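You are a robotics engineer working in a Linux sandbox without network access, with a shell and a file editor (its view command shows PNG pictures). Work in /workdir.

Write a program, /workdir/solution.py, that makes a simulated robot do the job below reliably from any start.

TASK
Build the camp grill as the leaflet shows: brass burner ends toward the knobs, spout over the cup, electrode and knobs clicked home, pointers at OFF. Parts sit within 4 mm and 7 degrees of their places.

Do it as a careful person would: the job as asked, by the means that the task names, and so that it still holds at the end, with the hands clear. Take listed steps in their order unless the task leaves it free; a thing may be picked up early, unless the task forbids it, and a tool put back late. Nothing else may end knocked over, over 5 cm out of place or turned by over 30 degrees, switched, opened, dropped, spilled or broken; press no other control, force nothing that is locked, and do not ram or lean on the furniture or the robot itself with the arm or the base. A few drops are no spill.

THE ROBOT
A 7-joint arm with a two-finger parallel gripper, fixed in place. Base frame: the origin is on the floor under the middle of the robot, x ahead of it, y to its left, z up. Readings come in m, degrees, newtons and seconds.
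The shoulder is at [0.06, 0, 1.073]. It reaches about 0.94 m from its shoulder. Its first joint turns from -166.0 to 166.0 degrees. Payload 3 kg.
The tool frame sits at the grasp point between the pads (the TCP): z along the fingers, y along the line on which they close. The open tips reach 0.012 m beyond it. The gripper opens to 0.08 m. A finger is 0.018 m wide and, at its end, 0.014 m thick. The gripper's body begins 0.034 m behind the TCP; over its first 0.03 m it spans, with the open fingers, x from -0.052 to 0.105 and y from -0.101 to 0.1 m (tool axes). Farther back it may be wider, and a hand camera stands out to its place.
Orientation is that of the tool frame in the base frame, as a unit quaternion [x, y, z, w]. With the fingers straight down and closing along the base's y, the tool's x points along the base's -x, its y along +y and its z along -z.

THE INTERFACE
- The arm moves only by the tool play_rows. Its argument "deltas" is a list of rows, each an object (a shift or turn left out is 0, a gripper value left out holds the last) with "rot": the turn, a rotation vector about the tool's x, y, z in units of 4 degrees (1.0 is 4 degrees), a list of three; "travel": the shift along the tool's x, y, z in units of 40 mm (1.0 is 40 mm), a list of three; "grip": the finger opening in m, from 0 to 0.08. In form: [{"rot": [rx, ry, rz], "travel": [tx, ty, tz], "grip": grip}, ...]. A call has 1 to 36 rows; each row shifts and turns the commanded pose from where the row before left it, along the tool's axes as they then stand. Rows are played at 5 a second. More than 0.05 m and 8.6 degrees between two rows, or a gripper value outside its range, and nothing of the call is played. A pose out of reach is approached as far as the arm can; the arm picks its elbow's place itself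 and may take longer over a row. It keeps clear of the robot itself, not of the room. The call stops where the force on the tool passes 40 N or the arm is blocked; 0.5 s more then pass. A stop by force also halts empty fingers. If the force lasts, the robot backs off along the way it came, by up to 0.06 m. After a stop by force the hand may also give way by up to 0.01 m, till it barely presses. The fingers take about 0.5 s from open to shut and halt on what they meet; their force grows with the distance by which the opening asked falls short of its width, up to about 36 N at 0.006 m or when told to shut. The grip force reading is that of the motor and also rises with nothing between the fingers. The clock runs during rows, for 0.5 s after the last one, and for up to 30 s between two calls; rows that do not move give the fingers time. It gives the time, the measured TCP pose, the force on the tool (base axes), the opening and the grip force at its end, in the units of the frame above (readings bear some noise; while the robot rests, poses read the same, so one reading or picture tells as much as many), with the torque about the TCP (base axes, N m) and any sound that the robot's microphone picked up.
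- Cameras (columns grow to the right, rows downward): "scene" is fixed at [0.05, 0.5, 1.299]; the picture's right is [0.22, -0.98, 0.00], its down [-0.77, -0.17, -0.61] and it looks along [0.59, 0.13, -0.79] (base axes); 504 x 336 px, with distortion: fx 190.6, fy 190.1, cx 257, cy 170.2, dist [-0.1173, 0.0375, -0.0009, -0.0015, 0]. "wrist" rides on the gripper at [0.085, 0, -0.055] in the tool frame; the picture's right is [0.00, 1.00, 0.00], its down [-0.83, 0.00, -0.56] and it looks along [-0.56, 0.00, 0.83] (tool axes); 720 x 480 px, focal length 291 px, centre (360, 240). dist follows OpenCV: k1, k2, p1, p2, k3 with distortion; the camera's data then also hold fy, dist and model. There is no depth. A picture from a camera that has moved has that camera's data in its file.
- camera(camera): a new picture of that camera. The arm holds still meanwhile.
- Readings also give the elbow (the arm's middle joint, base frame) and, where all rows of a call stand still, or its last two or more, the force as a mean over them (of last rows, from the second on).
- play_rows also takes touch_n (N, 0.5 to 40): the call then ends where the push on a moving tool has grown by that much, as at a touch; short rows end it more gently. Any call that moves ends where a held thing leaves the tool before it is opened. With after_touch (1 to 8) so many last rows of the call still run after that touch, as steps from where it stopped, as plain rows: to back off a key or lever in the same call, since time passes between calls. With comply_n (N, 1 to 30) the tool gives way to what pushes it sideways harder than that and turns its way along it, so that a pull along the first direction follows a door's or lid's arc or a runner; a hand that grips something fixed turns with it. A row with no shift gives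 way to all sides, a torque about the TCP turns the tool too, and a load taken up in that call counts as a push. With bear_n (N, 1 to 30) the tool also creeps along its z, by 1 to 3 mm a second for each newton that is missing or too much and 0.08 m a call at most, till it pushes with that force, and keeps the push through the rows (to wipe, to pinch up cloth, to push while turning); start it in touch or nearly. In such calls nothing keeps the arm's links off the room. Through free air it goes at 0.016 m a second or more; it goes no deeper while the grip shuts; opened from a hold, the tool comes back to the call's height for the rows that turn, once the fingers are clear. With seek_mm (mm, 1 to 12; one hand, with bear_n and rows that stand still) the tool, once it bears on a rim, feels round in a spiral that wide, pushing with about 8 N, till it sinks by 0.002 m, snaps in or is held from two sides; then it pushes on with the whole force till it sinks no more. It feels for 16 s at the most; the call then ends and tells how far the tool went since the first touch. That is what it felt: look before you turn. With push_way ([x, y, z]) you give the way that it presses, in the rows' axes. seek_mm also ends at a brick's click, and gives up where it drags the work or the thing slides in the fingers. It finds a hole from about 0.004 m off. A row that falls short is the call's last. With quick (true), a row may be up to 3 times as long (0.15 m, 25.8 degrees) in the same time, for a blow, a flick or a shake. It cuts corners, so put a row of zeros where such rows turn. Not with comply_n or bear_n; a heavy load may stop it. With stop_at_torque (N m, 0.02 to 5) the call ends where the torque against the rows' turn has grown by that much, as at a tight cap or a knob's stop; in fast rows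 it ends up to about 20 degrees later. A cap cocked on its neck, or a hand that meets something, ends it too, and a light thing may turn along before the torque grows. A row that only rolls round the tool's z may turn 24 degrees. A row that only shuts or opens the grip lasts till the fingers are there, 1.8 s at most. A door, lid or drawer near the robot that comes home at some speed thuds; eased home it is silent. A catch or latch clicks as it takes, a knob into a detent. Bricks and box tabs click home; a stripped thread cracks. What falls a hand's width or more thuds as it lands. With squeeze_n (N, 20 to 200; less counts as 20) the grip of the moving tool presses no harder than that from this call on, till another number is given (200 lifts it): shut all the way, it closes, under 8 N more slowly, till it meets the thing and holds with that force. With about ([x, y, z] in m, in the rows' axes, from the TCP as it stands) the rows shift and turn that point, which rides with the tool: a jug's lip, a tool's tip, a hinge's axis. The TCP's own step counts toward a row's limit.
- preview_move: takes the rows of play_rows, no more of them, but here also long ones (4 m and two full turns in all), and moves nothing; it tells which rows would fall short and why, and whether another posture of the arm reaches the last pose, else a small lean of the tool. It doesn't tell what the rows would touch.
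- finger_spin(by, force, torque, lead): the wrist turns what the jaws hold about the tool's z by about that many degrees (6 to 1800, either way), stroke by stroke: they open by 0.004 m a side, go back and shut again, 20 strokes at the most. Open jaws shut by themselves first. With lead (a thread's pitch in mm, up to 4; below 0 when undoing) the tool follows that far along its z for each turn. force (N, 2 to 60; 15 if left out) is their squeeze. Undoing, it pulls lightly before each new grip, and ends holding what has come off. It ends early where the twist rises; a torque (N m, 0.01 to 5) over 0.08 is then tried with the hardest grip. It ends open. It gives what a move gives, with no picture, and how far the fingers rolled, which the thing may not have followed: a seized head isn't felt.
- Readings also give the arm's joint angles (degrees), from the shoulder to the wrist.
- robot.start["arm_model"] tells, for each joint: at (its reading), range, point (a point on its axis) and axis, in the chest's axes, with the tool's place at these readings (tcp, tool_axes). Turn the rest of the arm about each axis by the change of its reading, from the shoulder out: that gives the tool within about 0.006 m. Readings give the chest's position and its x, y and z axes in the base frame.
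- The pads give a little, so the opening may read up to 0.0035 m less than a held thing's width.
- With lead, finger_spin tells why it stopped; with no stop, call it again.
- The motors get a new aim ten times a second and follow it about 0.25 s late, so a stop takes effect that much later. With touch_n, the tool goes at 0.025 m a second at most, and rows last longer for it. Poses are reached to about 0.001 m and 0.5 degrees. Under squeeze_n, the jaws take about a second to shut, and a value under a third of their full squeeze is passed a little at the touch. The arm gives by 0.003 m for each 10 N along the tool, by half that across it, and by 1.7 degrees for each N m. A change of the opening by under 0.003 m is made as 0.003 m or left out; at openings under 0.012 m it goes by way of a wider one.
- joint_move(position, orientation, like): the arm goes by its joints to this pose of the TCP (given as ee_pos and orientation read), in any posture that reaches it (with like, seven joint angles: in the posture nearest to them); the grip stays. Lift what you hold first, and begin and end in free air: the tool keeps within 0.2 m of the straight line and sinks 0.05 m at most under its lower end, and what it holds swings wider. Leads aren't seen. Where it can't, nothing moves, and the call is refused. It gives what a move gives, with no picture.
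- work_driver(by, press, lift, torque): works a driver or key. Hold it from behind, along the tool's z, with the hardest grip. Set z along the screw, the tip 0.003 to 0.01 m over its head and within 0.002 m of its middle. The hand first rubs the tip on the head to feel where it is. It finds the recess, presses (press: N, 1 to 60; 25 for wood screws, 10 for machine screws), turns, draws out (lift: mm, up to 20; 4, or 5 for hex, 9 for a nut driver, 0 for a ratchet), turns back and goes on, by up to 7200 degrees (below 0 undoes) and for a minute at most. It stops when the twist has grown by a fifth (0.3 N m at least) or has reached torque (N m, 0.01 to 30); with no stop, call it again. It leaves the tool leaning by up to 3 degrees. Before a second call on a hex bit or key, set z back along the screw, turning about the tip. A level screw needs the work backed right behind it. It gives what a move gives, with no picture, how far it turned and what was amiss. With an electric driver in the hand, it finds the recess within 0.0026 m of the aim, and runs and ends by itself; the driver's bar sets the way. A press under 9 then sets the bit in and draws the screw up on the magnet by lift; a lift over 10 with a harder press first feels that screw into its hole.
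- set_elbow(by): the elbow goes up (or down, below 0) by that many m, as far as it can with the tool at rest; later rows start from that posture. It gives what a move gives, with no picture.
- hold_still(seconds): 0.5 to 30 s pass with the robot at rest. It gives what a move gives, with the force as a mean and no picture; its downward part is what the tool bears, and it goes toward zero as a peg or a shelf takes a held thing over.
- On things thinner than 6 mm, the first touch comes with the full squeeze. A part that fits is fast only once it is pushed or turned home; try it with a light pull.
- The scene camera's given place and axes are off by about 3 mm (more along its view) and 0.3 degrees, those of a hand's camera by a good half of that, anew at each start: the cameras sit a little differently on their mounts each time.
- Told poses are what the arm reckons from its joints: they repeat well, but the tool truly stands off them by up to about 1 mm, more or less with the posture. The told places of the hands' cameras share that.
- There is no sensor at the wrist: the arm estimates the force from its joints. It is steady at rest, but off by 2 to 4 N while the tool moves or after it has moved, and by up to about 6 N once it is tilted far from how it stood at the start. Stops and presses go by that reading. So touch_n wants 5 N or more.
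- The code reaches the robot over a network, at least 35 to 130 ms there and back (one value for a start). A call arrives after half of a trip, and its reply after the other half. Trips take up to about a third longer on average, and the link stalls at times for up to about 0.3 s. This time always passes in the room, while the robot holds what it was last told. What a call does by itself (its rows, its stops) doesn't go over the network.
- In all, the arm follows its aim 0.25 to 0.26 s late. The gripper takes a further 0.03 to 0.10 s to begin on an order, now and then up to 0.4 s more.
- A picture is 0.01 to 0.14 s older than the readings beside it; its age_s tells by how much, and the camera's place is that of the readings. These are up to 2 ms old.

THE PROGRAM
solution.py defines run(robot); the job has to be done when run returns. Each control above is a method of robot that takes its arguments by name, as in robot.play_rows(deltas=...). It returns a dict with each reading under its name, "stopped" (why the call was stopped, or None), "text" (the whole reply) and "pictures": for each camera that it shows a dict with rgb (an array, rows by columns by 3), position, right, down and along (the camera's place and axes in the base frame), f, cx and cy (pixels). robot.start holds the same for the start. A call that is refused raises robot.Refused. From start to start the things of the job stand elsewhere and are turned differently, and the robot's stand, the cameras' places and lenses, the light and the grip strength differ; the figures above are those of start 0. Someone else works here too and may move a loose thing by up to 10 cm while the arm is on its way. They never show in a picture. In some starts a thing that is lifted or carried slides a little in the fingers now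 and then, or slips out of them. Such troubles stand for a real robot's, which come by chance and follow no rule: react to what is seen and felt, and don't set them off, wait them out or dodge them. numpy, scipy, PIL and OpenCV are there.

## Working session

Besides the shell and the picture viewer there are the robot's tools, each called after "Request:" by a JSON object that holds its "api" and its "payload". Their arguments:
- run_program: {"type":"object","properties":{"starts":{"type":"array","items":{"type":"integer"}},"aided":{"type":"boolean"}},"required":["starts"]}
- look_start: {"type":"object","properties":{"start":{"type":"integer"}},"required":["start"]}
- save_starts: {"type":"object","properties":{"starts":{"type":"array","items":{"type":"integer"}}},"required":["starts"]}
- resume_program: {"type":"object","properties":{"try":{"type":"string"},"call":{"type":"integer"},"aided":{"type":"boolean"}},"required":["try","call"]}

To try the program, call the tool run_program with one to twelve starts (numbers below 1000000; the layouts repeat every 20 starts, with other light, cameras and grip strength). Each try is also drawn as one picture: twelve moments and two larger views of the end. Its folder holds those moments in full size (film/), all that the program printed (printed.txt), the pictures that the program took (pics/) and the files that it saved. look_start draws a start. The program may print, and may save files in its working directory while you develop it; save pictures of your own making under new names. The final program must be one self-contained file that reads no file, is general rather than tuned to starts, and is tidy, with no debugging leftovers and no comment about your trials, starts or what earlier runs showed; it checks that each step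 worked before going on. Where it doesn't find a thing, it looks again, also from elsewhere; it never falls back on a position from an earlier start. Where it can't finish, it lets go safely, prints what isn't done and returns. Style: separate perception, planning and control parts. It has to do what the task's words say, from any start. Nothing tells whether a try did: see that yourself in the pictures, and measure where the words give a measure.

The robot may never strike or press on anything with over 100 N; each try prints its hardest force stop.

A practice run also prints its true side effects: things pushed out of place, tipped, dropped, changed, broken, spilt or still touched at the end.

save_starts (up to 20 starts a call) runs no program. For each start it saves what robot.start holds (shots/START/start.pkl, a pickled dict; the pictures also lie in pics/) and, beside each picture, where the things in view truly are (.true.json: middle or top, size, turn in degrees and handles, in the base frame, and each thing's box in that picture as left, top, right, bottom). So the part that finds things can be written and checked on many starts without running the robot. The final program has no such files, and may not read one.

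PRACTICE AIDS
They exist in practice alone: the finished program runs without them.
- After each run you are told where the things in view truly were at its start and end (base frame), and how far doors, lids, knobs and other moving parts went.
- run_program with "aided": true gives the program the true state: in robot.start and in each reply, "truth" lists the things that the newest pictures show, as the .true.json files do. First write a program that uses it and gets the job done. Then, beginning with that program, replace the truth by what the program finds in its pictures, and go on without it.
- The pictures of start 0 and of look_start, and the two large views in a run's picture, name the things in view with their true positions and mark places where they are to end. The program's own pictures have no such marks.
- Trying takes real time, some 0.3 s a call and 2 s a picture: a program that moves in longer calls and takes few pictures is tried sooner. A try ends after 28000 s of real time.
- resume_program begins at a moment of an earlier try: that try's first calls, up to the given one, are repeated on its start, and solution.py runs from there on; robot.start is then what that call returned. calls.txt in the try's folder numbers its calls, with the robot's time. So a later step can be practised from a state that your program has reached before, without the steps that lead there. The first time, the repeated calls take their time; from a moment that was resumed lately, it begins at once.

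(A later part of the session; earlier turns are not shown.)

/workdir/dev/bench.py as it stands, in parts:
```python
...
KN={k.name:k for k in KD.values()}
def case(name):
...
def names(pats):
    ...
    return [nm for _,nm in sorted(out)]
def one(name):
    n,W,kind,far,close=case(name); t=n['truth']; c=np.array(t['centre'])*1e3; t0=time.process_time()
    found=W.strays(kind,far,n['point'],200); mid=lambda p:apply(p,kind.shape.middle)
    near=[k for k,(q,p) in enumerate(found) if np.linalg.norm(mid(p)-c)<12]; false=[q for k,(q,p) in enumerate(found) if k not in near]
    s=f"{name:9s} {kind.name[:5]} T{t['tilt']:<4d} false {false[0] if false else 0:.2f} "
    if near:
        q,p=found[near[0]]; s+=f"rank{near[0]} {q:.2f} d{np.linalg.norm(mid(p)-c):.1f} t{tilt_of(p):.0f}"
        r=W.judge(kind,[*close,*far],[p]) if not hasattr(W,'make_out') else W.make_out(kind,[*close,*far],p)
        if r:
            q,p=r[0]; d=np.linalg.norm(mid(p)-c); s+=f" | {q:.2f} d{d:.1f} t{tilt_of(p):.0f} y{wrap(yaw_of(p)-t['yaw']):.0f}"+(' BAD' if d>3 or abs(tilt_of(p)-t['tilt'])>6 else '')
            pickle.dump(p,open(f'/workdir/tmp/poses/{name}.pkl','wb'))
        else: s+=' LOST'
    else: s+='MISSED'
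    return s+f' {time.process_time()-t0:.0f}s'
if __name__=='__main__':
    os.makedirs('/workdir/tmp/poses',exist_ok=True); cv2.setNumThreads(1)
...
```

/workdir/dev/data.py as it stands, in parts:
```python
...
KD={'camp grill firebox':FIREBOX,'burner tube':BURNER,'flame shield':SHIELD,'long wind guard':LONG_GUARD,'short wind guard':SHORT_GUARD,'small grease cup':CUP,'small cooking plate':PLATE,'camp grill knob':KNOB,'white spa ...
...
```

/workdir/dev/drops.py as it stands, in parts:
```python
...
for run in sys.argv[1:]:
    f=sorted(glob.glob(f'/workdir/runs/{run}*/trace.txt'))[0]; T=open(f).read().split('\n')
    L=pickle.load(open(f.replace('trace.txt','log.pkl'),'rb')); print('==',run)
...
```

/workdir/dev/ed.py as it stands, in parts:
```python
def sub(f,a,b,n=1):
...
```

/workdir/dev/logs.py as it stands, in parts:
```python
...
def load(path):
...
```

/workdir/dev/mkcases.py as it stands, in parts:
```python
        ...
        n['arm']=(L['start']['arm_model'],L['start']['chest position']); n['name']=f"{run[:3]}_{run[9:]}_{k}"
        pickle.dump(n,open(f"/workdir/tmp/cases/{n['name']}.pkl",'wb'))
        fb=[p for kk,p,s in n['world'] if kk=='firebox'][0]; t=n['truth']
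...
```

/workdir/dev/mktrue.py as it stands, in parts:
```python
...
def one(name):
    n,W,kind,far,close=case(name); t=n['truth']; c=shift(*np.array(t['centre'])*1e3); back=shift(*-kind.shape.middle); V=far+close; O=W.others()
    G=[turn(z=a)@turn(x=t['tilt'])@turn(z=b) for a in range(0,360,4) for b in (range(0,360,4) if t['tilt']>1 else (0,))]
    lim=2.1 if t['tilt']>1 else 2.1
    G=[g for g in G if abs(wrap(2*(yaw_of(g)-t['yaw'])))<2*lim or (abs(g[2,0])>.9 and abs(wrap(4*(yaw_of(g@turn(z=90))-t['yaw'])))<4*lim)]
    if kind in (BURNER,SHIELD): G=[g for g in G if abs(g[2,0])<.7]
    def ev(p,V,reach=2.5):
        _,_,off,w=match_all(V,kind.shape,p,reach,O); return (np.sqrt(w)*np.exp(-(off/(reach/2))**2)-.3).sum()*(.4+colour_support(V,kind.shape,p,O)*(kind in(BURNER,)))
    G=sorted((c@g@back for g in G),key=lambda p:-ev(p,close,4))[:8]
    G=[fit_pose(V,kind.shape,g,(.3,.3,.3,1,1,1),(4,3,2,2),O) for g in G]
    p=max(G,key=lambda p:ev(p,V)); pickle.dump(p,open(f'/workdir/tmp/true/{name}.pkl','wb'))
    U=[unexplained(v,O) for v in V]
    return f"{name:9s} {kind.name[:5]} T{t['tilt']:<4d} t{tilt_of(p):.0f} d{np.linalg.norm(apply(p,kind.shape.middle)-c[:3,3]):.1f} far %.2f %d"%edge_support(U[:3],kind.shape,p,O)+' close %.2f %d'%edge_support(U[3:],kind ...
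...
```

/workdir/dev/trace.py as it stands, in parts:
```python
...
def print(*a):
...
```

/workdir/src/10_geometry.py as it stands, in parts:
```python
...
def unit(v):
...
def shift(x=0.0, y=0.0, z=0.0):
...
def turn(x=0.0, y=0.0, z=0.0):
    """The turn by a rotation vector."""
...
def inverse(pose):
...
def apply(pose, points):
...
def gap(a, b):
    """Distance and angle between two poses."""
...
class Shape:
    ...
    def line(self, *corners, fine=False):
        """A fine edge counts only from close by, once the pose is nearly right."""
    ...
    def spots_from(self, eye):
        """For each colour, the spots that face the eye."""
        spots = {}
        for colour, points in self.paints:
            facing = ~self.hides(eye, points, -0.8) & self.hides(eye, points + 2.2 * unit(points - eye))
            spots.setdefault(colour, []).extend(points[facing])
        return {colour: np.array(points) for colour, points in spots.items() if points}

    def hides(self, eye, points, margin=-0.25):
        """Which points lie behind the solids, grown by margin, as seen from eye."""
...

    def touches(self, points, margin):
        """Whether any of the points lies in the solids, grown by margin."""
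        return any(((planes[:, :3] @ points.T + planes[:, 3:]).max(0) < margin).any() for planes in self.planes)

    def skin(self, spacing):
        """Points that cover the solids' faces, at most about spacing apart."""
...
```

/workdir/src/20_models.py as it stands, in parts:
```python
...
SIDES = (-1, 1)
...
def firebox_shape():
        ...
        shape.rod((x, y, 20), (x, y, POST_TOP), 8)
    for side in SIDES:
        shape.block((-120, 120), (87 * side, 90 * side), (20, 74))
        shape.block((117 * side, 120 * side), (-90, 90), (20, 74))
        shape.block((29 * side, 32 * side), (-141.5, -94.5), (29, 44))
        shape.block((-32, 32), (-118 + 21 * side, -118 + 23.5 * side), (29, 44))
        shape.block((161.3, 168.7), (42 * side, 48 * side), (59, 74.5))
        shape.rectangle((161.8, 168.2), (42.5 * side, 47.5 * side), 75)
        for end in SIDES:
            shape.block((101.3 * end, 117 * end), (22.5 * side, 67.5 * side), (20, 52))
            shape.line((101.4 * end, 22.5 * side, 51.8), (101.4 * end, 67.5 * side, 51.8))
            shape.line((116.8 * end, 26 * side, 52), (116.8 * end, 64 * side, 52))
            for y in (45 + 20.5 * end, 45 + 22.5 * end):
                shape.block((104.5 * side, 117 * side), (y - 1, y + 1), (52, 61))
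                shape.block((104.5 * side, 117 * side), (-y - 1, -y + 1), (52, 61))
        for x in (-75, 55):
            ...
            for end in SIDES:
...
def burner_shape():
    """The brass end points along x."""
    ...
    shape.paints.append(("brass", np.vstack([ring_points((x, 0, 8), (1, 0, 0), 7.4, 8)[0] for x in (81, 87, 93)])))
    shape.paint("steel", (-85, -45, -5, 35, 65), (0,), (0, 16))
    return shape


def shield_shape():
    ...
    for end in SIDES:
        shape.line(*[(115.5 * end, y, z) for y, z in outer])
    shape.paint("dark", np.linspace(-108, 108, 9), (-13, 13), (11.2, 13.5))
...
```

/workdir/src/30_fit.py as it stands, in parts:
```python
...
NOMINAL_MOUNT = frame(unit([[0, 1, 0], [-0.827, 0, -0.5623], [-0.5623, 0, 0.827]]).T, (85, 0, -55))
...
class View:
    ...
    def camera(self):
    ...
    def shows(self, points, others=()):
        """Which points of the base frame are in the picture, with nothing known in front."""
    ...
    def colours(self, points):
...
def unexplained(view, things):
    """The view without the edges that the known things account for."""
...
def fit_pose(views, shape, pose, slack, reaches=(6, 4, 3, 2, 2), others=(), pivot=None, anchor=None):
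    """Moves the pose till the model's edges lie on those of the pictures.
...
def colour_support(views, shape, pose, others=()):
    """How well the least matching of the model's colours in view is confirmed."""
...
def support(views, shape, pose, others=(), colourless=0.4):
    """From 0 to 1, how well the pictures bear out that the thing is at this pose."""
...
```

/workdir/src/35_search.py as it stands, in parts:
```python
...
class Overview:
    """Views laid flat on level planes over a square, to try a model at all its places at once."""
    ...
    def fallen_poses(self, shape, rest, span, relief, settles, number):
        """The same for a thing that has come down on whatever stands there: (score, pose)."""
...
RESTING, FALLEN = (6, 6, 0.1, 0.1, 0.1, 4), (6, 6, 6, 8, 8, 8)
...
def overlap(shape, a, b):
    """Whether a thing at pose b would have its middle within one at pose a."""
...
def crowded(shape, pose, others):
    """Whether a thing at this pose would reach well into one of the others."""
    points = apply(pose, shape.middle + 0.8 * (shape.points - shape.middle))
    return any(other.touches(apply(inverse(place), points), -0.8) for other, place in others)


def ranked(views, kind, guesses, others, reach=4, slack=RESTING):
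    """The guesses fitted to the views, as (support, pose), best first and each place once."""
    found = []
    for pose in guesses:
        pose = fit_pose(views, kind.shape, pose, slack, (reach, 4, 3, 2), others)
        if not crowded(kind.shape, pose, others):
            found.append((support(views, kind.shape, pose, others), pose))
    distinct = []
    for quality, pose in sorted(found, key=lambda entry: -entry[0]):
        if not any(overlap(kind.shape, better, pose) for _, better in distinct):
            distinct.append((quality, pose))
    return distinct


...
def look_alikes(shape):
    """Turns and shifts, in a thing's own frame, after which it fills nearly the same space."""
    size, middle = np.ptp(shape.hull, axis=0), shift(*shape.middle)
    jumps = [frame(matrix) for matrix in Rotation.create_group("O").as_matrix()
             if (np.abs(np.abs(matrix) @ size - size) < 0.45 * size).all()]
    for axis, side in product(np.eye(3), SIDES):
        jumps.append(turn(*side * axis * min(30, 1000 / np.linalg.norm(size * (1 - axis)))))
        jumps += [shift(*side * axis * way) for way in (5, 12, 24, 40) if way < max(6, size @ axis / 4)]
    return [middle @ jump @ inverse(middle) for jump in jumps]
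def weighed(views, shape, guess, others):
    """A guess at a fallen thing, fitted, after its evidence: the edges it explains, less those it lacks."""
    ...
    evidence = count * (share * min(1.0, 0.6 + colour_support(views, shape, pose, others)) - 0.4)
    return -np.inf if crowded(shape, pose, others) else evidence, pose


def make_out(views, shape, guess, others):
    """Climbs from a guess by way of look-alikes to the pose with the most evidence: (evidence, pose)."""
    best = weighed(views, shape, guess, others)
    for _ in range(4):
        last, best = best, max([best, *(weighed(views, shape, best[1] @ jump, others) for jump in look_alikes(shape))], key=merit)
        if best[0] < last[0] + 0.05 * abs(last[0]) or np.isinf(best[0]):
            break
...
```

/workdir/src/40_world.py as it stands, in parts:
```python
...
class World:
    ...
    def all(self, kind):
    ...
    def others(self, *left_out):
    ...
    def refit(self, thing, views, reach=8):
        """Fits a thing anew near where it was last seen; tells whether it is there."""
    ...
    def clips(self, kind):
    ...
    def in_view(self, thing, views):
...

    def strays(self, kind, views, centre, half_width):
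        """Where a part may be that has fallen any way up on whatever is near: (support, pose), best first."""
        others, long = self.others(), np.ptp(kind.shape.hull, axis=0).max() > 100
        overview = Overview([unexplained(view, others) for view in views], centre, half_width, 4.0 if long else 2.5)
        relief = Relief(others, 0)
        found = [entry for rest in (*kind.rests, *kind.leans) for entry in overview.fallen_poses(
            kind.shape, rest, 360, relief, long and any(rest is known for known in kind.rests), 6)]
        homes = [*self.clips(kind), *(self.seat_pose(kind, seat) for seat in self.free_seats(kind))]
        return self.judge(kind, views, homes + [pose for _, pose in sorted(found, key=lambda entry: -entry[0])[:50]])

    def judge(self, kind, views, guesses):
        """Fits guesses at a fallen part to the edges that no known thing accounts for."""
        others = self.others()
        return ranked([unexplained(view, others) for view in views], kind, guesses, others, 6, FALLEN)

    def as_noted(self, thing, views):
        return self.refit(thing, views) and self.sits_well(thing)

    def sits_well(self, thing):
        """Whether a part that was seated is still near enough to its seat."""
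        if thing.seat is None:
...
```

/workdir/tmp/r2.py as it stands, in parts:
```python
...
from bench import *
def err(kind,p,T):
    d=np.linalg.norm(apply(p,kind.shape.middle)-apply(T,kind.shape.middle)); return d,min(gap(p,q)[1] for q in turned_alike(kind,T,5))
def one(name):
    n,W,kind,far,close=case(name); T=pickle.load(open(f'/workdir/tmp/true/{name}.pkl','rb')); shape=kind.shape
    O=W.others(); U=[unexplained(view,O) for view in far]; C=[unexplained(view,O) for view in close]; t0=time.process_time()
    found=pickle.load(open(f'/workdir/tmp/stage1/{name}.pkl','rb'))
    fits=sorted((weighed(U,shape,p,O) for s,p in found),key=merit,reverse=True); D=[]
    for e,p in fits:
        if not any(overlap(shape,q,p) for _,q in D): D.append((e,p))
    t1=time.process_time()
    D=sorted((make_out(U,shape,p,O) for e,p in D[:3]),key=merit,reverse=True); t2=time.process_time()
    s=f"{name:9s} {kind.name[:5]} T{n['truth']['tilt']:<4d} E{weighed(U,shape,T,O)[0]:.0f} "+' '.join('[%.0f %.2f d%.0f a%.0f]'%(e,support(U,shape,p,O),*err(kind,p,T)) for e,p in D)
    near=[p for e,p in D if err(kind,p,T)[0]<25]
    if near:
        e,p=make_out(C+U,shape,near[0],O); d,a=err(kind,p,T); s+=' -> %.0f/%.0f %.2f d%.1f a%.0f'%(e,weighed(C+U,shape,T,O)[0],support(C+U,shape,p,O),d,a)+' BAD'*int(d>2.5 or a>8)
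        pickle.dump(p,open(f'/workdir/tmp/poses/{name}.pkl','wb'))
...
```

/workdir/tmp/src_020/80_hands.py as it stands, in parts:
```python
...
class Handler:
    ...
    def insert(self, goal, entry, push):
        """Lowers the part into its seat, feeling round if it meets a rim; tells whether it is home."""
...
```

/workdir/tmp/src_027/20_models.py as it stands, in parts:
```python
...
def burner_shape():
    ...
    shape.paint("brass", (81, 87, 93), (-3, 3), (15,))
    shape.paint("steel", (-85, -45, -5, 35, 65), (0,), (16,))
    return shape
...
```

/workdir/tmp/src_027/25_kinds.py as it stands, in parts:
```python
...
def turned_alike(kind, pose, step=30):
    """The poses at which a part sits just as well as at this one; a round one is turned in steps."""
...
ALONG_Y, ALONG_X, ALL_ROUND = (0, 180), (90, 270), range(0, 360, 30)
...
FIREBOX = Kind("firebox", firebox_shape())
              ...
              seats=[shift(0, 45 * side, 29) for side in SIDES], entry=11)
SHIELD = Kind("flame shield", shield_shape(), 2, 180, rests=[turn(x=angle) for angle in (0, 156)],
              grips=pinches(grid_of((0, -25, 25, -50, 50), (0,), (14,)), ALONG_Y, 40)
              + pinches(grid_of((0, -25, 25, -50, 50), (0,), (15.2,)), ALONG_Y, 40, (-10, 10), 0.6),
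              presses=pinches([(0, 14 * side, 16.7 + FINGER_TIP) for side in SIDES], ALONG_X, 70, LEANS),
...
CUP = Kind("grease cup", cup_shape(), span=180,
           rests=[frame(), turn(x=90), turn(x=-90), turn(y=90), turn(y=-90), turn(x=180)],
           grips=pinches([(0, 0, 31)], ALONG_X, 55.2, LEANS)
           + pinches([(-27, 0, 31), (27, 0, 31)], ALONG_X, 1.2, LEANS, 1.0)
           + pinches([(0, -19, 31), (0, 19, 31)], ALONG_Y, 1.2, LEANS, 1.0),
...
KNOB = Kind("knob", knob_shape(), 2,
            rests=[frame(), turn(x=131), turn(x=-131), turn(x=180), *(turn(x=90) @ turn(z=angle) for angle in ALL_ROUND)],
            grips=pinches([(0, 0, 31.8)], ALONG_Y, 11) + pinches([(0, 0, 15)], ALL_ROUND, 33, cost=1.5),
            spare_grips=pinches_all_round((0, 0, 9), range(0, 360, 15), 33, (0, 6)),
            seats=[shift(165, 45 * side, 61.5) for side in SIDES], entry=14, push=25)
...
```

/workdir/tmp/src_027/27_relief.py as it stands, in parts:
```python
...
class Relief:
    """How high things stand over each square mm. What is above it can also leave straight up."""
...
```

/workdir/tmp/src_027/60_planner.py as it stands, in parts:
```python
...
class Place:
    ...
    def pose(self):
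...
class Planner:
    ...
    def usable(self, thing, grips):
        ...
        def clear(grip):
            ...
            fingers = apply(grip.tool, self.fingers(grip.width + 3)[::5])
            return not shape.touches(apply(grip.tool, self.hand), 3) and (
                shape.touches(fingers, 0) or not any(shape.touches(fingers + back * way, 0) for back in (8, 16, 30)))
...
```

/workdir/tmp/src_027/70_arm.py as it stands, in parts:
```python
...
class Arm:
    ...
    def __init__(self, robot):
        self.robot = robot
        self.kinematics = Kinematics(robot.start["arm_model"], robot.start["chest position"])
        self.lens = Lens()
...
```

```bash
cd /workdir/dev && cat > ../tmp/k2.py <<'EOF'
import sys; sys.path.insert(0,'/workdir/dev')
from bench import *
for name in sys.argv[1:]:
    n,W,kind,far,close=case(name); p=pickle.load(open(f'/workdir/tmp/true/{name}.pkl','rb')); shape=kind.shape; print(name)
    for view in far+close:
        eye=apply(inverse(p),view.camera[:3,3])
        for colour,facing in shape.spots_from(eye).items():
            shown=apply(p,facing)[view.shows(apply(p,facing),W.others())]
            if len(shown) and colour in('orange','brass'):
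                l=np.log((view.colours(shown)+4)/(view.lens.white+4)); print(' ',view.index,colour,unit(eye),np.c_[l[:,0]-l[:,1],l[:,1]-l[:,2],l[:,1]][:4].round(2).tolist())
EOF
python3 ../tmp/k2.py 027_12_6 027_8_5 027_15_4 027_7_1 027_7_2| sed 's/  */ /g'
```

```text
027_12_6
 0 orange [-0.8 -0.59 -0.09] [[0.11, 0.14, -0.92], [0.15, 0.18, -1.16]]
 4 orange [-0.71 -0.7 -0.1 ] [[0.12, 0.21, -1.66], [0.17, 0.18, -1.77]]
027_8_5
 1 orange [-0.98 -0.17 -0.07] [[0.04, 0.03, -0.91]]
 2 orange [-0.81 -0.59 -0.05] [[0.16, 0.06, -1.43]]
 3 orange [-0.98 -0.19 0. ] [[-0.03, -0.12, -0.9]]
 4 orange [-0.87 -0.49 0.02] [[0.12, -0.01, -1.42]]
027_15_4
 3 orange [-0.85 0.52 -0.1 ] [[0.1, 0.03, -1.53]]
 4 orange [-0.98 0.2 0.03] [[0.33, 0.45, -1.87]]
027_7_1
 0 brass [-0.75 -0.07 0.65] [[0.34, 1.03, -0.95], [0.21, 0.38, -0.82], [0.35, 0.97, -1.12], [0.36, 1.14, -0.95]]
 1 brass [-0.79 0.18 0.58] [[0.39, 1.22, -1.14], [0.4, 1.39, -1.22], [0.36, 0.94, -1.03], [0.41, 1.0, -2.05]]
 2 brass [-0.55 -0.08 0.83] [[0.34, 1.22, -0.85], [0.32, 0.92, -1.03], [0.38, 1.16, -1.11], [0.37, 1.32, -0.9]]
 3 brass [-0.52 0.08 0.85] [[0.32, 1.08, -0.98], [0.34, 0.4, -1.93], [0.4, 1.45, -1.16], [0.32, 1.02, -0.95]]
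 4 brass [-0.3 -0.13 0.94] [[0.36, 1.18, -0.8], [0.37, 1.17, -1.22], [0.34, 1.14, -1.14], [0.35, 1.21, -0.81]]
027_7_2
 0 brass [-0.5 0.86 -0.12] [[0.55, 1.31, -1.94], [0.41, 1.04, -1.54], [0.43, 1.46, -1.16], [0.35, 1.17, -1.15]]
 1 brass [-0.47 0.78 -0.42] [[0.39, 1.3, -1.11], [0.35, 1.18, -0.94], [0.15, 0.07, -2.09], [0.35, 1.33, -1.07]]
 2 brass [-0.21 0.98 -0.04] [[0.37, 0.87, -1.51], [0.31, 0.67, -1.24], [0.37, 1.27, -0.92], [0.34, 1.2, -0.82]]
 3 brass [-0.39 0.91 -0.16] [[0.38, 0.94, -1.45], [0.41, 1.47, -1.08], [0.28, 0.85, -1.0], [0.26, 0.25, -2.12]]
 4 brass [-0.22 0.97 0.11] [[0.37, 1.18, -1.42], [0.36, 1.13, -1.16], [0.37, 1.3, -0.91], [0.34, 1.16, -1.3]]
```

```bash
cd /workdir/dev && python3 - <<'EOF'
import sys; sys.path.insert(0,'/workdir/dev')
from ed import sub
sub('10_geometry.py','~self.hides(eye, points, -0.8) & self.hides(eye, points + 2.2 * unit(points - eye))','~self.hides(eye, points) & self.hides(eye, points + 2.2 * unit(points - eye))')
sub('35_search.py','apply(pose, shape.middle + 0.8 * (shape.points - shape.middle))','apply(pose, shape.points - np.clip(shape.points - shape.middle, -2.5, 2.5))')
EOF
python3 - <<'EOF'
# earlier drops of the same run: give them their true poses
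from bench import *
for f in sorted(glob.glob('/workdir/tmp/cases/*.pkl')):
    n=pickle.load(open(f,'rb')); pre,k=n['name'].rsplit('_',1); fixed=0
    for j in range(int(k)):
        g=f'/workdir/tmp/true/{pre}_{j}.pkl'
        if not os.path.exists(g): continue
        T=pickle.load(open(g,'rb')); kind=KN[pickle.load(open(f'/workdir/tmp/cases/{pre}_{j}.pkl','rb'))['kind']]
        c=[i for i,(kn,p,s) in enumerate(n['world']) if kn==kind.name and np.linalg.norm(apply(p,kind.shape.middle)-apply(T,kind.shape.middle))<15]
        if c: n['world'][c[0]]=(kind.name,T,None)
    pickle.dump(n,open(f,'wb'))
for name in names([]):
    n,W,kind,far,close=case(name); T=pickle.load(open(f'/workdir/tmp/true/{name}.pkl','rb'))
    if crowded(kind.shape,T,W.others()): print(name,'crowded',[t.kind.name for t in W.things if crowded(kind.shape,T,[(t.kind.shape,t.pose)])])
    c=colour_support(far+close,kind.shape,T,W.others())
    if c<.7: print(name,'colour %.2f'%c)
EOF
python3 cv.py 4 390 130 027_1_4:0,1,2% 027_7_3:0,1,2% 027_12_3:0,1%
```

```text
027_7_1 colour 0.42
027_7_2 crowded ['firebox']
027_7_2 colour 0.20
027_7_0 crowded ['firebox']
027_15_1 crowded ['firebox']
027_17_3 crowded ['firebox']
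027_8_6 colour 0.69
```

View /workdir/tmp/a.png

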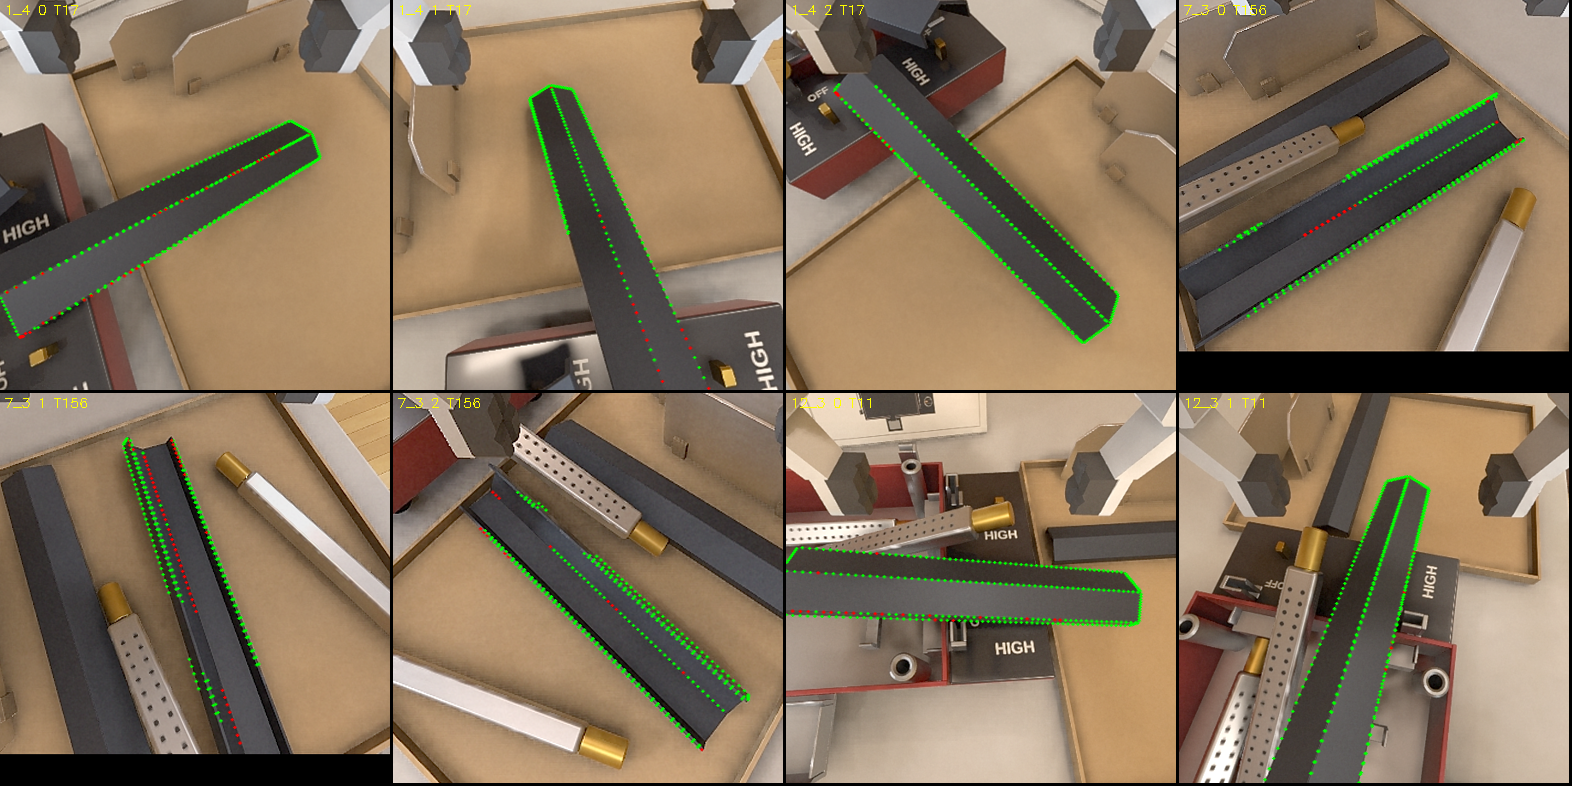

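```bash
cd /workdir/dev && python3 - <<'EOF'
import sys; sys.path.insert(0,'/workdir/dev')
from ed import sub
sub('20_models.py','''    for end in SIDES:
        shape.line(*[(115.5 * end, y, z) for y, z in outer])
''','''    for end, profile in product(SIDES, (outer, inner)):
        shape.line(*[(115.3 * end if profile is inner else 115.5 * end, y, z) for y, z in profile])
''')
sub('20_models.py','(115.3 * end if profile is inner else 115.5 * end, y, z)','(115.5 * end, y, z)')
sub('10_geometry.py','''    def touches(self, points, margin):
        """Whether any of the points lies in the solids, grown by margin."""
        return any(((planes[:, :3] @ points.T + planes[:, 3:]).max(0) < margin).any() for planes in self.planes)
''','''    def holds(self, points, margin):
        """The share of the points that lie in the solids, grown by margin."""
        return np.any([(planes[:, :3] @ points.T + planes[:, 3:]).max(0) < margin for planes in self.planes], 0).mean()
''')
sub('35_search.py','any(other.touches(apply(inverse(place), points), -0.8) for other, place in others)','sum(other.holds(apply(inverse(place), points), -0.3) for other, place in others) > 0.17')
s=open('/workdir/src/60_planner.py').read().replace('shape.touches(','shape.holds('); open('/workdir/src/60_planner.py','w').write(s)
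EOF
grep -n touches ../src/*.py ../dev/*.py | grep -v '"""\|#'
python3 - <<'EOF'
from bench import *
for name in names([]):
    f=f'/workdir/tmp/cases/{name}.pkl'; raw=pickle.load(open(f,'rb'))
    n,W,kind,far,close=case(name); out=[]
    for t in sorted(W.things,key=lambda t:bool(t.kind.grips)):
        if W.in_view(t,far):
            b=t.pose.copy()
            if not W.refit(t,far):
                if t.kind.grips and t.seat is None: W.things.remove(t); out.append('-'+t.kind.name)
                else: out.append('?%s %s %.2f'%(t.kind.name,t.seat,t.support))
            elif gap(b,t.pose)[0]>2: out.append('%s %.0f (%.2f)'%(t.kind.name,gap(b,t.pose)[0],t.support))
    raw['world']=[(t.kind.name,t.pose,t.seat) for t in W.things]; pickle.dump(raw,open(f,'wb'))
    T=pickle.load(open(f'/workdir/tmp/true/{name}.pkl','rb'))
    if out or crowded(kind.shape,T,W.others()): print(name,out,'CROWDED'*int(crowded(kind.shape,T,W.others())),flush=True)
EOF
```

```text
027_0_0 ['burner 5 (0.62)'] 
027_17_1 ['firebox 2 (0.61)'] 
027_7_1 ['leaflet 2 (0.77)', 'burner 3 (0.67)'] 
027_7_0 ['burner 2 (0.87)', 'burner 2 (0.74)'] 
027_0_2 ['burner 2 (0.62)'] 
027_12_3 ['burner 2 (0.76)'] 
027_12_4 ['-burner', '-flame shield'] 
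027_15_0 ['leaflet 2 (0.66)', 'flame shield 3 (0.82)'] 
027_15_1 ['leaflet 4 (0.72)', '?burner 0 0.27', '-flame shield'] 
027_17_3 ['long wind guard 3 (0.65)', 'cooking plate 4 (0.66)'] 
027_17_4 ['long wind guard 5 (0.69)', 'flame shield 5 (0.68)'] 
027_1_3 ['burner 6 (0.63)'] 
027_1_4 ['leaflet 2 (0.79)', 'electrode 2 (0.53)', 'burner 4 (0.61)', '-flame shield'] 
027_7_3 ['-burner', '-burner'] 
027_8_3 ['leaflet 3 (0.67)'] 
027_17_5 ['flame shield 3 (0.60)'] 
027_1_5 ['burner 5 (0.73)'] 
027_12_6 ['-electrode'] 
027_12_7 ['-electrode', 'knob 3 (0.70)'] 
027_15_3 ['electrode 10 (0.75)'] 
027_15_4 ['-flame shield', 'flame shield 2 (0.81)'] 
027_17_7 ['flame shield 8 (0.69)'] 
027_1_6 ['burner 3 (0.70)', '-flame shield'] 
027_1_7 ['burner 4 (0.79)', '-flame shield'] 
```

```bash
cd /workdir/dev && python3 - <<'EOF'
import sys; sys.path.insert(0,'/workdir/dev')
from ed import sub
s=open('/workdir/src/40_world.py').read()
a=s.index('    def strays('); b=s.index('    def as_noted(')
s=s[:a]+'''    def strays(self, kind, views, centre, half_width):
        """Where a part may be that has fallen any way up on whatever is near, likeliest first."""
        shape, others = kind.shape, self.others()
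        views, long = [unexplained(view, others) for view in views], np.ptp(shape.hull, axis=0).max() > 100
        overview, relief = Overview(views, centre, half_width, 4.0 if long else 2.5), Relief(others, 0)
        found = [entry for rest in (*kind.rests, *kind.leans) for entry in overview.fallen_poses(
            shape, rest, 360, relief, long and any(rest is known for known in kind.rests), 10)]
        guesses = [pose for _, pose in sorted(found, key=merit, reverse=True)[:120]]
        guesses += [*self.clips(kind), *(self.one(FIREBOX).pose @ pose for pose in (*kind.seats, *kind.stands))]
        finds = distinct(shape, [weighed(views, shape, guess, others) for guess in guesses])
        return [pose for _, pose in distinct(shape, [make_out(views, shape, pose, others) for _, pose in finds[:4]])]

    def judge(self, kind, views, guess):
        """The pose near the guess that best explains the edges which no known thing accounts for: (support, pose)."""
        others = self.others()
        views = [unexplained(view, others) for view in views]
        evidence, pose = make_out(views, kind.shape, guess, others)
        return support(views, kind.shape, pose, others, 0.6) * min(1.0, evidence / 100), pose

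'''+s[b:]
open('/workdir/src/40_world.py','w').write(s)
sub('35_search.py','''def ranked(views, kind, guesses, others, reach=4, slack=RESTING):
    """The guesses fitted to the views, as (support, pose), best first and each place once."""
    found = []
    for pose in guesses:
        pose = fit_pose(views, kind.shape, pose, slack, (reach, 4, 3, 2), others)
        if not crowded(kind.shape, pose, others):
            found.append((support(views, kind.shape, pose, others), pose))
    distinct = []
    for quality, pose in sorted(found, key=lambda entry: -entry[0]):
        if not any(overlap(kind.shape, better, pose) for _, better in distinct):
            distinct.append((quality, pose))
    return distinct
''','''def distinct(shape, finds):
    """The finds, which are pairs of a merit and a pose, best first and each place once."""
    kept = []
    for find in sorted(finds, key=merit, reverse=True):
        if np.isfinite(find[0]) and not any(overlap(shape, better, find[1]) for _, better in kept):
            kept.append(find)
    return kept


def ranked(views, kind, guesses, others, reach=4):
    """The guesses fitted to the views, with their support."""
    poses = [fit_pose(views, kind.shape, guess, RESTING, (reach, 4, 3, 2), others) for guess in guesses]
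    return distinct(kind.shape, [(support(views, kind.shape, pose, others), pose) for pose in poses
                                 if not crowded(kind.shape, pose, others)])
''')
s=open('/workdir/dev/bench.py').read()
a=s.index('def one(name)'); b=s.index("if __name__")
s=s[:a]+'''def err(kind,p,T):
    d=np.linalg.norm(apply(p,kind.shape.middle)-apply(T,kind.shape.middle))
    alike=turned_alike(kind,T,5)+([T@turn(z=180)] if kind is KNOB else [])
    return d,min(gap(p,q)[1] for q in alike)
def one(name):
    n,W,kind,far,close=case(name); T=pickle.load(open(f'/workdir/tmp/true/{name}.pkl','rb')); t0=time.process_time()
    D=W.strays(kind,far,n['point'],200); O=W.others(); U=[unexplained(v,O) for v in far]
    s=f"{name[4:]:6s} {kind.name[:5]} T{n['truth']['tilt']:<4d}E{weighed(U,kind.shape,T,O)[0]:.0f} "+' '.join('[%.0f %.2f d%.0f]'%(weighed(U,kind.shape,p,O)[0],support(U,kind.shape,p,O,.6),err(kind,p,T)[0]) for p in D[:2])
    near=[k for k,p in enumerate(D) if err(kind,p,T)[0]<45]
    if near:
        q,p=W.judge(kind,close+far,D[near[0]]); d,a=err(kind,p,T); s+=' #%d -> %.2f d%.1f a%.0f'%(near[0],q,d,a)+' BAD'*int(d>2.5 or a>8)
        pickle.dump(p,open(f'/workdir/tmp/poses/{name}.pkl','wb'))
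    else: s+=' MISSED'
    return s+f' {time.process_time()-t0:.0f}s'
'''+s[b:]
open('/workdir/dev/bench.py','w').write(s)
EOF
export OMP_NUM_THREADS=1 OPENBLAS_NUM_THREADS=1; nohup python3 bench.py > ../tmp/b1.txt 2>&1 &
```

```text
(no output)
```

```bash
sleep 540; cat /workdir/tmp/b1.txt
```

```text
0_0    burne T0   E158 [159 0.81 d3] [52 0.84 d175] #0 -> 0.66 d1.5 a3 31s
0_1    burne T4   E158 [157 0.83 d2] [40 0.70 d174] #0 -> 0.78 d0.5 a3 26s
12_1   burne T22  E459 [459 0.83 d0] [16 0.54 d164] #0 -> 0.83 d0.0 a0 36s
12_2   burne T36  E288 [85 0.58 d9] [2 0.07 d171] #0 -> 0.49 d8.4 a64 BAD 29s
17_1   burne T3   E152 [152 0.78 d2] [5 0.21 d148] #0 -> 0.79 d0.2 a1 24s
17_2   burne T5   E174 [174 0.80 d2] [29 0.62 d176] #0 -> 0.81 d0.1 a1 23s
1_1    burne T17  E512 [132 0.54 d2] [14 0.52 d195] #0 -> 0.49 d2.2 a68 BAD 30s
1_2    burne T22  E515 [513 0.84 d0] [11 0.36 d231] #0 -> 0.84 d0.3 a2 32s
6_1    burne T0   E142 [142 0.78 d2] [36 0.63 d53] #0 -> 0.82 d0.1 a1 26s
6_2    burne T5   E157 [157 0.79 d1] [29 0.65 d177] #0 -> 0.83 d0.1 a0 20s
7_1    burne T20  E186 [65 0.51 d2] [42 0.60 d60] #0 -> 0.80 d0.2 a107 BAD 33s
7_2    burne T97  E36 [65 0.55 d20] [65 0.53 d1] #0 -> 0.28 d16.3 a4 BAD 35s
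8_1    burne T3   E161 [160 0.77 d1] [66 0.60 d64] #0 -> 0.81 d0.1 a0 25s
8_2    burne T0   E136 [148 0.80 d1] [46 0.78 d175] #0 -> 0.72 d0.4 a4 35s
12_0   elect T0   E118 [118 0.89 d1] [23 0.61 d220] #0 -> 0.87 d0.7 a1 17s
17_0   elect T0   E124 [124 0.88 d0] [-0 0.00 d210] #0 -> 0.86 d0.4 a1 13s
1_0    elect T90  E116 [119 0.83 d0] [31 0.52 d14] #0 -> 0.79 d0.1 a2 13s
6_0    elect T90  E115 [116 0.81 d0] [6 0.49 d166] #0 -> 0.78 d0.1 a1 15s
7_0    elect T0   E47 [47 0.81 d0] [15 0.49 d221] #0 -> 0.54 d0.2 a2 18s
8_0    elect T0   E111 [112 0.85 d0] [-3 0.68 d194] #0 -> 0.83 d0.1 a2 14s
0_2    flame T159 E352 [352 0.72 d1] [16 0.51 d104] #0 -> 0.74 d0.5 a0 27s
12_3   flame T11  E390 [390 0.88 d0] [34 0.64 d216] #0 -> 0.85 d0.2 a0 26s
12_4   flame T162 E410 [410 0.77 d0] [114 0.81 d211] #0 -> 0.77 d0.4 a0 24s
15_0   flame T157 E481 [474 0.82 d1] [34 0.45 d48] #0 -> 0.83 d0.7 a2 28s
15_1   flame T6   E286 [369 0.77 d122] [287 0.86 d0] #1 -> 0.86 d0.4 a0 22s
17_3   flame T17  E253 [254 0.69 d0] [-19 0.01 d297] #0 -> 0.68 d0.1 a0 23s
17_4   flame T153 E280 [278 0.67 d1] [97 0.54 d15] #0 -> 0.66 d0.6 a1 29s
1_3    flame T1   E314 [313 0.83 d0] [-51 0.27 d196] #0 -> 0.81 d0.0 a0 26s
1_4    flame T17  E382 [379 0.83 d0] [120 0.75 d196] #0 -> 0.83 d0.1 a0 18s
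6_3    flame T0   E369 [369 0.89 d0] [26 0.63 d229] #0 -> 0.85 d0.1 a0 27s
6_4    flame T25  E302 [301 0.80 d0] [-63 0.10 d168] #0 -> 0.76 d0.1 a0 25s
7_3    flame T156 E520 [519 0.87 d0] [-0 0.00 d348] #0 -> 0.85 d0.3 a1 19s
8_3    flame T18  E246 [246 0.80 d0] [-inf 0.38 d106] #0 -> 0.74 d0.1 a0 27s
0_3    greas T0   E171 [188 0.78 d0] [35 0.63 d241] #0 -> 0.84 d0.1 a0 19s
12_5   greas T17  E282 [287 0.93 d0] [33 0.51 d189] #0 -> 0.88 d0.1 a0 22s
15_2   greas T24  E211 [211 0.82 d0] [138 0.71 d141] #0 -> 0.83 d0.2 a0 16s
17_5   greas T0   E175 [174 0.74 d0] [94 0.69 d36] #0 -> 0.80 d0.0 a0 18s
1_5    greas T18  E228 [228 0.86 d0] [61 0.62 d35] #0 -> 0.86 d0.0 a0 21s
6_5    greas T60  E95 [52 0.65 d262] [17 0.50 d209] MISSED 18s
7_4    greas T11  E248 [248 0.91 d0] [128 0.70 d37] #0 -> 0.88 d0.0 a0 16s
8_4    greas T0   E218 [219 0.86 d0] [69 0.60 d37] #0 -> 0.82 d0.2 a1 25s
0_4    knob T0   E196 [196 0.67 d0] [-0 0.00 d192] #0 -> 0.62 d0.3 a4 35s
12_6   knob T90  E234 [230 0.71 d0] [18 0.46 d210] #0 -> 0.68 d0.2 a3 31s
12_7   knob T90  E249 [57 0.49 d5] [-0 0.00 d448] #0 -> 0.10 d5.1 a63 BAD 29s
15_3   knob T131 E244 [246 0.73 d0] [-0 0.00 d515] #0 -> 0.72 d0.2 a1 29s
15_4   knob T88  E269 [144 0.62 d10] [53 0.53 d277] #0 -> 0.56 d9.7 a180 BAD 39s
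17_7   knob T131 E210 [208 0.65 d0] [-17 0.47 d206] #0 -> 0.62 d0.3 a4 30s
```

```bash
cd /workdir/dev && tail -7 ../tmp/b1.txt; pkill -f bench.py; python3 - <<'EOF'
import sys; sys.path.insert(0,'/workdir/dev')
from ed import sub
sub('35_search.py','''    size, middle = np.ptp(shape.hull, axis=0), shift(*shape.middle)
''','''    size, middle = np.ptp(shape.hull, axis=0), shift(*shape.skin(4).mean(0))
''')
sub('35_search.py','''        jumps.append(turn(*side * axis * min(30, 1000 / np.linalg.norm(size * (1 - axis)))))
''','''        radius = np.linalg.norm(size * (1 - axis)) / 2
        jumps += [turn(*side * axis * angle) for angle in (22, 45, 67, 112, 135, 157) if angle * radius < 1100 or radius < 15]
        jumps += [turn(*side * axis * 400 / radius)] * int(radius > 50)
''')
sub('35_search.py','''    return -np.inf if crowded(shape, pose, others) else evidence, pose
''','''    return -np.inf if count < 40 or crowded(shape, pose, others) else evidence, pose
''')
sub('35_search.py','''    best = weighed(views, shape, guess, others)
    for _ in range(4):
        last, best = best, max([best, *(weighed(views, shape, best[1] @ jump, others) for jump in look_alikes(shape))], key=merit)
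''','''    best, jumps = weighed(views, shape, guess, others), look_alikes(shape)
    for _ in range(4):
        last, best = best, max([best, *(weighed(views, shape, best[1] @ jump, others) for jump in jumps)], key=merit)
''')
s=open('/workdir/src/40_world.py').read()
a=s.index('    def strays('); b=s.index('    def as_noted(')
s=s[:a]+'''    def strays(self, kind, views, centre, half_width, number, guesses=()):
        """Where a part may be that has fallen any way up on whatever is near: (support, pose), likeliest first."""
        shape, others = kind.shape, self.others()
        views, size = [unexplained(view, others) for view in views], np.ptp(shape.hull, axis=0).max()
        overview, relief = Overview(views, centre, half_width + size / 2, 4.0 if size > 100 else 2.5), Relief(others, 0)
        found = [entry for rest in (*kind.rests, *kind.leans) for entry in overview.fallen_poses(
            shape, rest, 360, relief, size > 100 and any(rest is known for known in kind.rests), 3 * number)]
        guesses = [*guesses, *self.clips(kind), *(self.one(FIREBOX).pose @ pose for pose in (*kind.seats, *kind.stands)),
                   *(pose for _, pose in sorted(found, key=merit, reverse=True)[:120])]
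        finds = distinct(shape, [weighed(views, shape, guess, others) for guess in guesses
                                 if np.abs(apply(guess, shape.middle) - centre)[:2].max() < half_width])
        finds = distinct(shape, [make_out(views, shape, pose, others) for _, pose in finds[:number]])
        return [(support(views, shape, pose, others, 0.6) * min(1.0, evidence / 60), pose) for evidence, pose in finds]

'''+s[b:]
open('/workdir/src/40_world.py','w').write(s)
sub('25_kinds.py','''turn(y=-90), turn(x=180)],
''','''turn(y=-90), turn(x=180)],
           leans=[turn(*angle * axis) for angle in (30, 60) for axis in np.eye(3)[:2]],
''')
sub('25_kinds.py','''for angle in ALL_ROUND)],
''','''for angle in ALL_ROUND)],
            leans=[turn(x=35) @ turn(z=angle) for angle in (0, 90, 180, 270)],
''')
s=open('/workdir/dev/bench.py').read()
s=s.replace("D=W.strays(kind,far,n['point'],200)","D=[p for q,p in W.strays(kind,far,n['point'],170,4)]").replace("q,p=W.judge(kind,close+far,D[near[0]])","q,p=W.strays(kind,close+far,apply(D[near[0]],kind.shape.middle),45,1,[D[near[0]]])[0]")
open('/workdir/dev/bench.py','w').write(s)
EOF
export OMP_NUM_THREADS=1 OPENBLAS_NUM_THREADS=1; timeout 570 python3 bench.py 027_12_2 027_1_1 027_7_1 027_7_2 027_6_5 027_12_7 027_15_4 027_1_6 027_1_7 027_8_5 027_7_0
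```

```text
12_7   knob T90  E249 [57 0.49 d5] [-0 0.00 d448] #0 -> 0.10 d5.1 a63 BAD 29s
15_3   knob T131 E244 [246 0.73 d0] [-0 0.00 d515] #0 -> 0.72 d0.2 a1 29s
15_4   knob T88  E269 [144 0.62 d10] [53 0.53 d277] #0 -> 0.56 d9.7 a180 BAD 39s
17_7   knob T131 E210 [208 0.65 d0] [-17 0.47 d206] #0 -> 0.62 d0.3 a4 30s
1_6    knob T88  E184 [175 0.70 d2] [8 0.18 d251] #0 -> 0.65 d0.2 a23 BAD 45s
1_7    knob T94  E182 [95 0.57 d11] [4 0.43 d147] #0 -> 0.51 d11.2 a170 BAD 30s
6_6    knob T125 E272 [270 0.75 d0] [19 0.62 d220] #0 -> 0.73 d0.1 a0 26s
12_2   burne T36  E288 [89 0.55 d9] [45 0.55 d9] #0 -> 0.45 d8.5 a63 BAD 55s
1_1    burne T17  E512 [517 0.86 d0] [15 0.45 d198] #0 -> 0.87 d0.1 a1 47s
7_1    burne T20  E186 [182 0.72 d0] [18 0.37 d248] #0 -> 0.77 d0.1 a0 47s
7_2    burne T97  E36 [40 0.68 d16] [61 0.53 d2] #0 -> 0.68 d11.4 a4 BAD 45s
7_0    elect T0   E47 [46 0.84 d0] [-inf 0.50 d93] #0 -> 0.81 d0.4 a2 21s
6_5    greas T60  E95 [102 0.80 d1] [-1 0.61 d118] #0 -> 0.75 d0.7 a1 26s
12_7   knob T90  E249 [143 0.50 d2] [31 0.52 d221] #0 -> 0.72 d0.2 a3 41s
15_4   knob T88  E269 [269 0.79 d0] [18 0.53 d252] #0 -> 0.74 d0.4 a1 50s
1_6    knob T88  E184 [174 0.70 d1] [19 0.58 d128] #0 -> 0.65 d0.2 a24 BAD 44s
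1_7    knob T94  E182 [95 0.57 d11] [12 0.49 d157] #0 -> 0.69 d0.5 a3 50s
8_5    knob T87  E256 [256 0.74 d1] [19 0.48 d218] #0 -> 0.69 d0.6 a3 31s
```

```bash
cd /workdir/dev && python3 - <<'EOF'
import sys; sys.path.insert(0,'/workdir/dev')
from ed import sub
sub('20_models.py','''(-85, -45, -5, 35, 65), (0,), (0, 16))''','''(-85, -45, -5, 35, 65), (0,), (16,))''')
sub('40_world.py','size > 100 and any(rest is known for known in kind.rests), 3 * number','size > 100, 3 * number')
sub('25_kinds.py','''for angle in (0, 90, 180, 270)],
              grips''','''for angle in (0, 90, 180, 270)],
              leans=[turn(x=angle) for angle in (35, -35)],
              grips''')
sub('25_kinds.py','''for angle in (0, 156)],
''','''for angle in (0, 156)],
              leans=[turn(x=angle) for angle in (30, 70, 120)],
''')
EOF
cat > mkcases2.py <<'EOF'
# mkcases2.py RUN... : cases from the drops of a drop-harness or real run
from data import *
import re
KN={k.name:k for k in KD.values()}
for run in sys.argv[1:]:
    f=sorted(glob.glob(f'/workdir/runs/{run}*/trace.txt'))[0]; T=open(f).read().split('\n'); L=pickle.load(open(f.replace('trace.txt','log.pkl'),'rb')); num=0; run=f.split('/')[-2]
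    for i,l in enumerate(T):
        m=re.match(r'\[(\d+)\|v(\d+)\] RECOVER (let go on purpose|a part slipped).*\[ *(.*?)\]',l)
        if not m: continue
        v=int(m.group(2)); w=L['views'][v]
        if 'load' not in w: continue
        kind=KN[w['load'][0]]; mids=[apply(p,kind.shape.middle) for k,p,s in w['world'] if k==kind.name]; far=L['views'][v+1:v+4]
        c=[t for x in far[::-1] for t in x['truth'] or [] if KD.get(t['name']) is kind and all(np.linalg.norm(np.array(t['centre'])*1e3-q)>8 for q in mids)]
        if not c or c[0]['centre'][2]<.7: continue
        at=np.array(m.group(4).split(),float); t=min(c,key=lambda t:np.linalg.norm(np.array(t['centre'])*1e3-at)); ctr=np.array(t['centre'])*1e3
        def same(x): return any(u['name']==t['name'] and np.linalg.norm(np.array(u['centre'])*1e3-ctr)<2 for u in x['truth'] or [])
        close=[x for x in L['views'][v+4:v+30] if same(x) and 'load' not in x and np.linalg.norm((x['tool']@NOMINAL_MOUNT)[:3,3]-ctr)<215 and apply(inverse(x['tool']@NOMINAL_MOUNT),ctr)[2]>.85*np.linalg.norm((x['tool']@NOMINAL_MOUNT)[:3,3]-ctr)][:2]
        n=dict(kind=kind.name,at=at,point=np.array([*at[:2],760]),far=3,close=2,truth=t,world=far[-1]['world'],views=far+(close+far)[:2],mount=L['views'][-1]['mount'],white=L['views'][-1]['white'],arm=(L['start']['arm_model'],L['start']['chest position']),name=f"{run[:3]}_{run[9:]}_{num}"); num+=1
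        pickle.dump(n,open(f"/workdir/tmp/cases/{n['name']}.pkl",'wb')); fb=[p for k,p,s in n['world'] if k=='firebox'][0]
        print(n['name'],kind.name[:7],apply(inverse(fb),ctr).round().astype(int).tolist(),t['tilt'],len(close))
EOF
python3 mkcases2.py 024_start1 024_start3 025_start11 025_start14 025_start3 025_start5 026_start13 026_start16 026_start18 026_start19 2>&1 | paste - - -
```

```text
024_1_0 long wi [-307, 127, 39] 0 2	024_3_0 long wi [82, -2, 101] 90 2	025_11_0 long wi [-208, 188, 34] 0 2
025_11_1 short w [295, 57, 19] 69 2	025_14_0 long wi [1, 97, 94] 0 2	025_14_1 short w [20, 12, 87] 90 2
025_14_2 short w [-127, 0, 94] 0 2	025_3_0 long wi [271, -18, 67] 20 2	025_3_1 short w [-192, -80, 24] 88 2
025_3_2 short w [-198, -151, 20] 88 2	025_5_0 long wi [-234, 143, 15] 66 2	026_13_0 electro [-6, 1, 49] 19 2
026_13_1 burner [91, 254, 12] 0 2	026_13_2 flame s [20, 165, 58] 30 2	026_13_3 flame s [37, 215, 18] 157 2
026_13_4 flame s [-20, -31, 61] 157 2	026_13_5 grease  [35, -170, 18] 0 2	026_13_6 knob [135, -419, 21] 87 2
026_16_0 electro [-95, -78, 94] 0 2	026_16_1 burner [158, -14, 74] 11 2	026_16_2 flame s [271, -11, 55] 38 2
026_16_3 flame s [345, -12, 13] 0 2	026_16_4 grease  [-212, -143, 22] 0 2	026_16_5 knob [-398, -143, 18] 0 2
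026_16_6 knob [-336, -145, 19] 0 2	026_18_0 electro [45, -112, 7] 90 0	026_18_1 burner [2, 46, 37] 0 2
026_18_2 burner [0, -43, 37] 0 2	026_18_3 flame s [0, -45, 61] 0 2	026_18_4 flame s [-25, 271, 13] 0 2
026_18_5 grease  [68, -181, 18] 0 2	026_18_6 knob [166, 8, 74] 131 2	026_18_7 knob [50, -109, 14] 131 2
026_19_0 electro [-204, -125, 15] 90 2	026_19_1 burner [79, -53, 70] 25 2	
```

```bash
cd /workdir/dev && export OMP_NUM_THREADS=1 OPENBLAS_NUM_THREADS=1; N=$(ls ../tmp/cases | grep -v ^027 | sed 's/.pkl//'); sed -i 's/if kind in (BURNER,SHIELD): G=/if kind in (BURNER,SHIELD,LONG_GUARD,SHORT_GUARD): G=/' mktrue.py; python3 mktrue.py $N | awk '{ if ($(NF-7)<0.6 || $(NF-4)<0.55) print }'; nohup python3 bench.py $N 027_12_2 027_7_2 027_1_2 027_17_4 > ../tmp/b2.txt 2>&1 &
```

```text
026_18_1  burne T0    t1 d0.6 far 0.48 521 close 0.39 927 col 0.85 0.86
026_18_2  burne T0    t3 d1.2 far 0.75 544 close 0.54 954 col 0.66 0.57
026_13_2  flame T30   t30 d0.9 far 0.41 767 close 0.44 430 col 0.97 0.99
```

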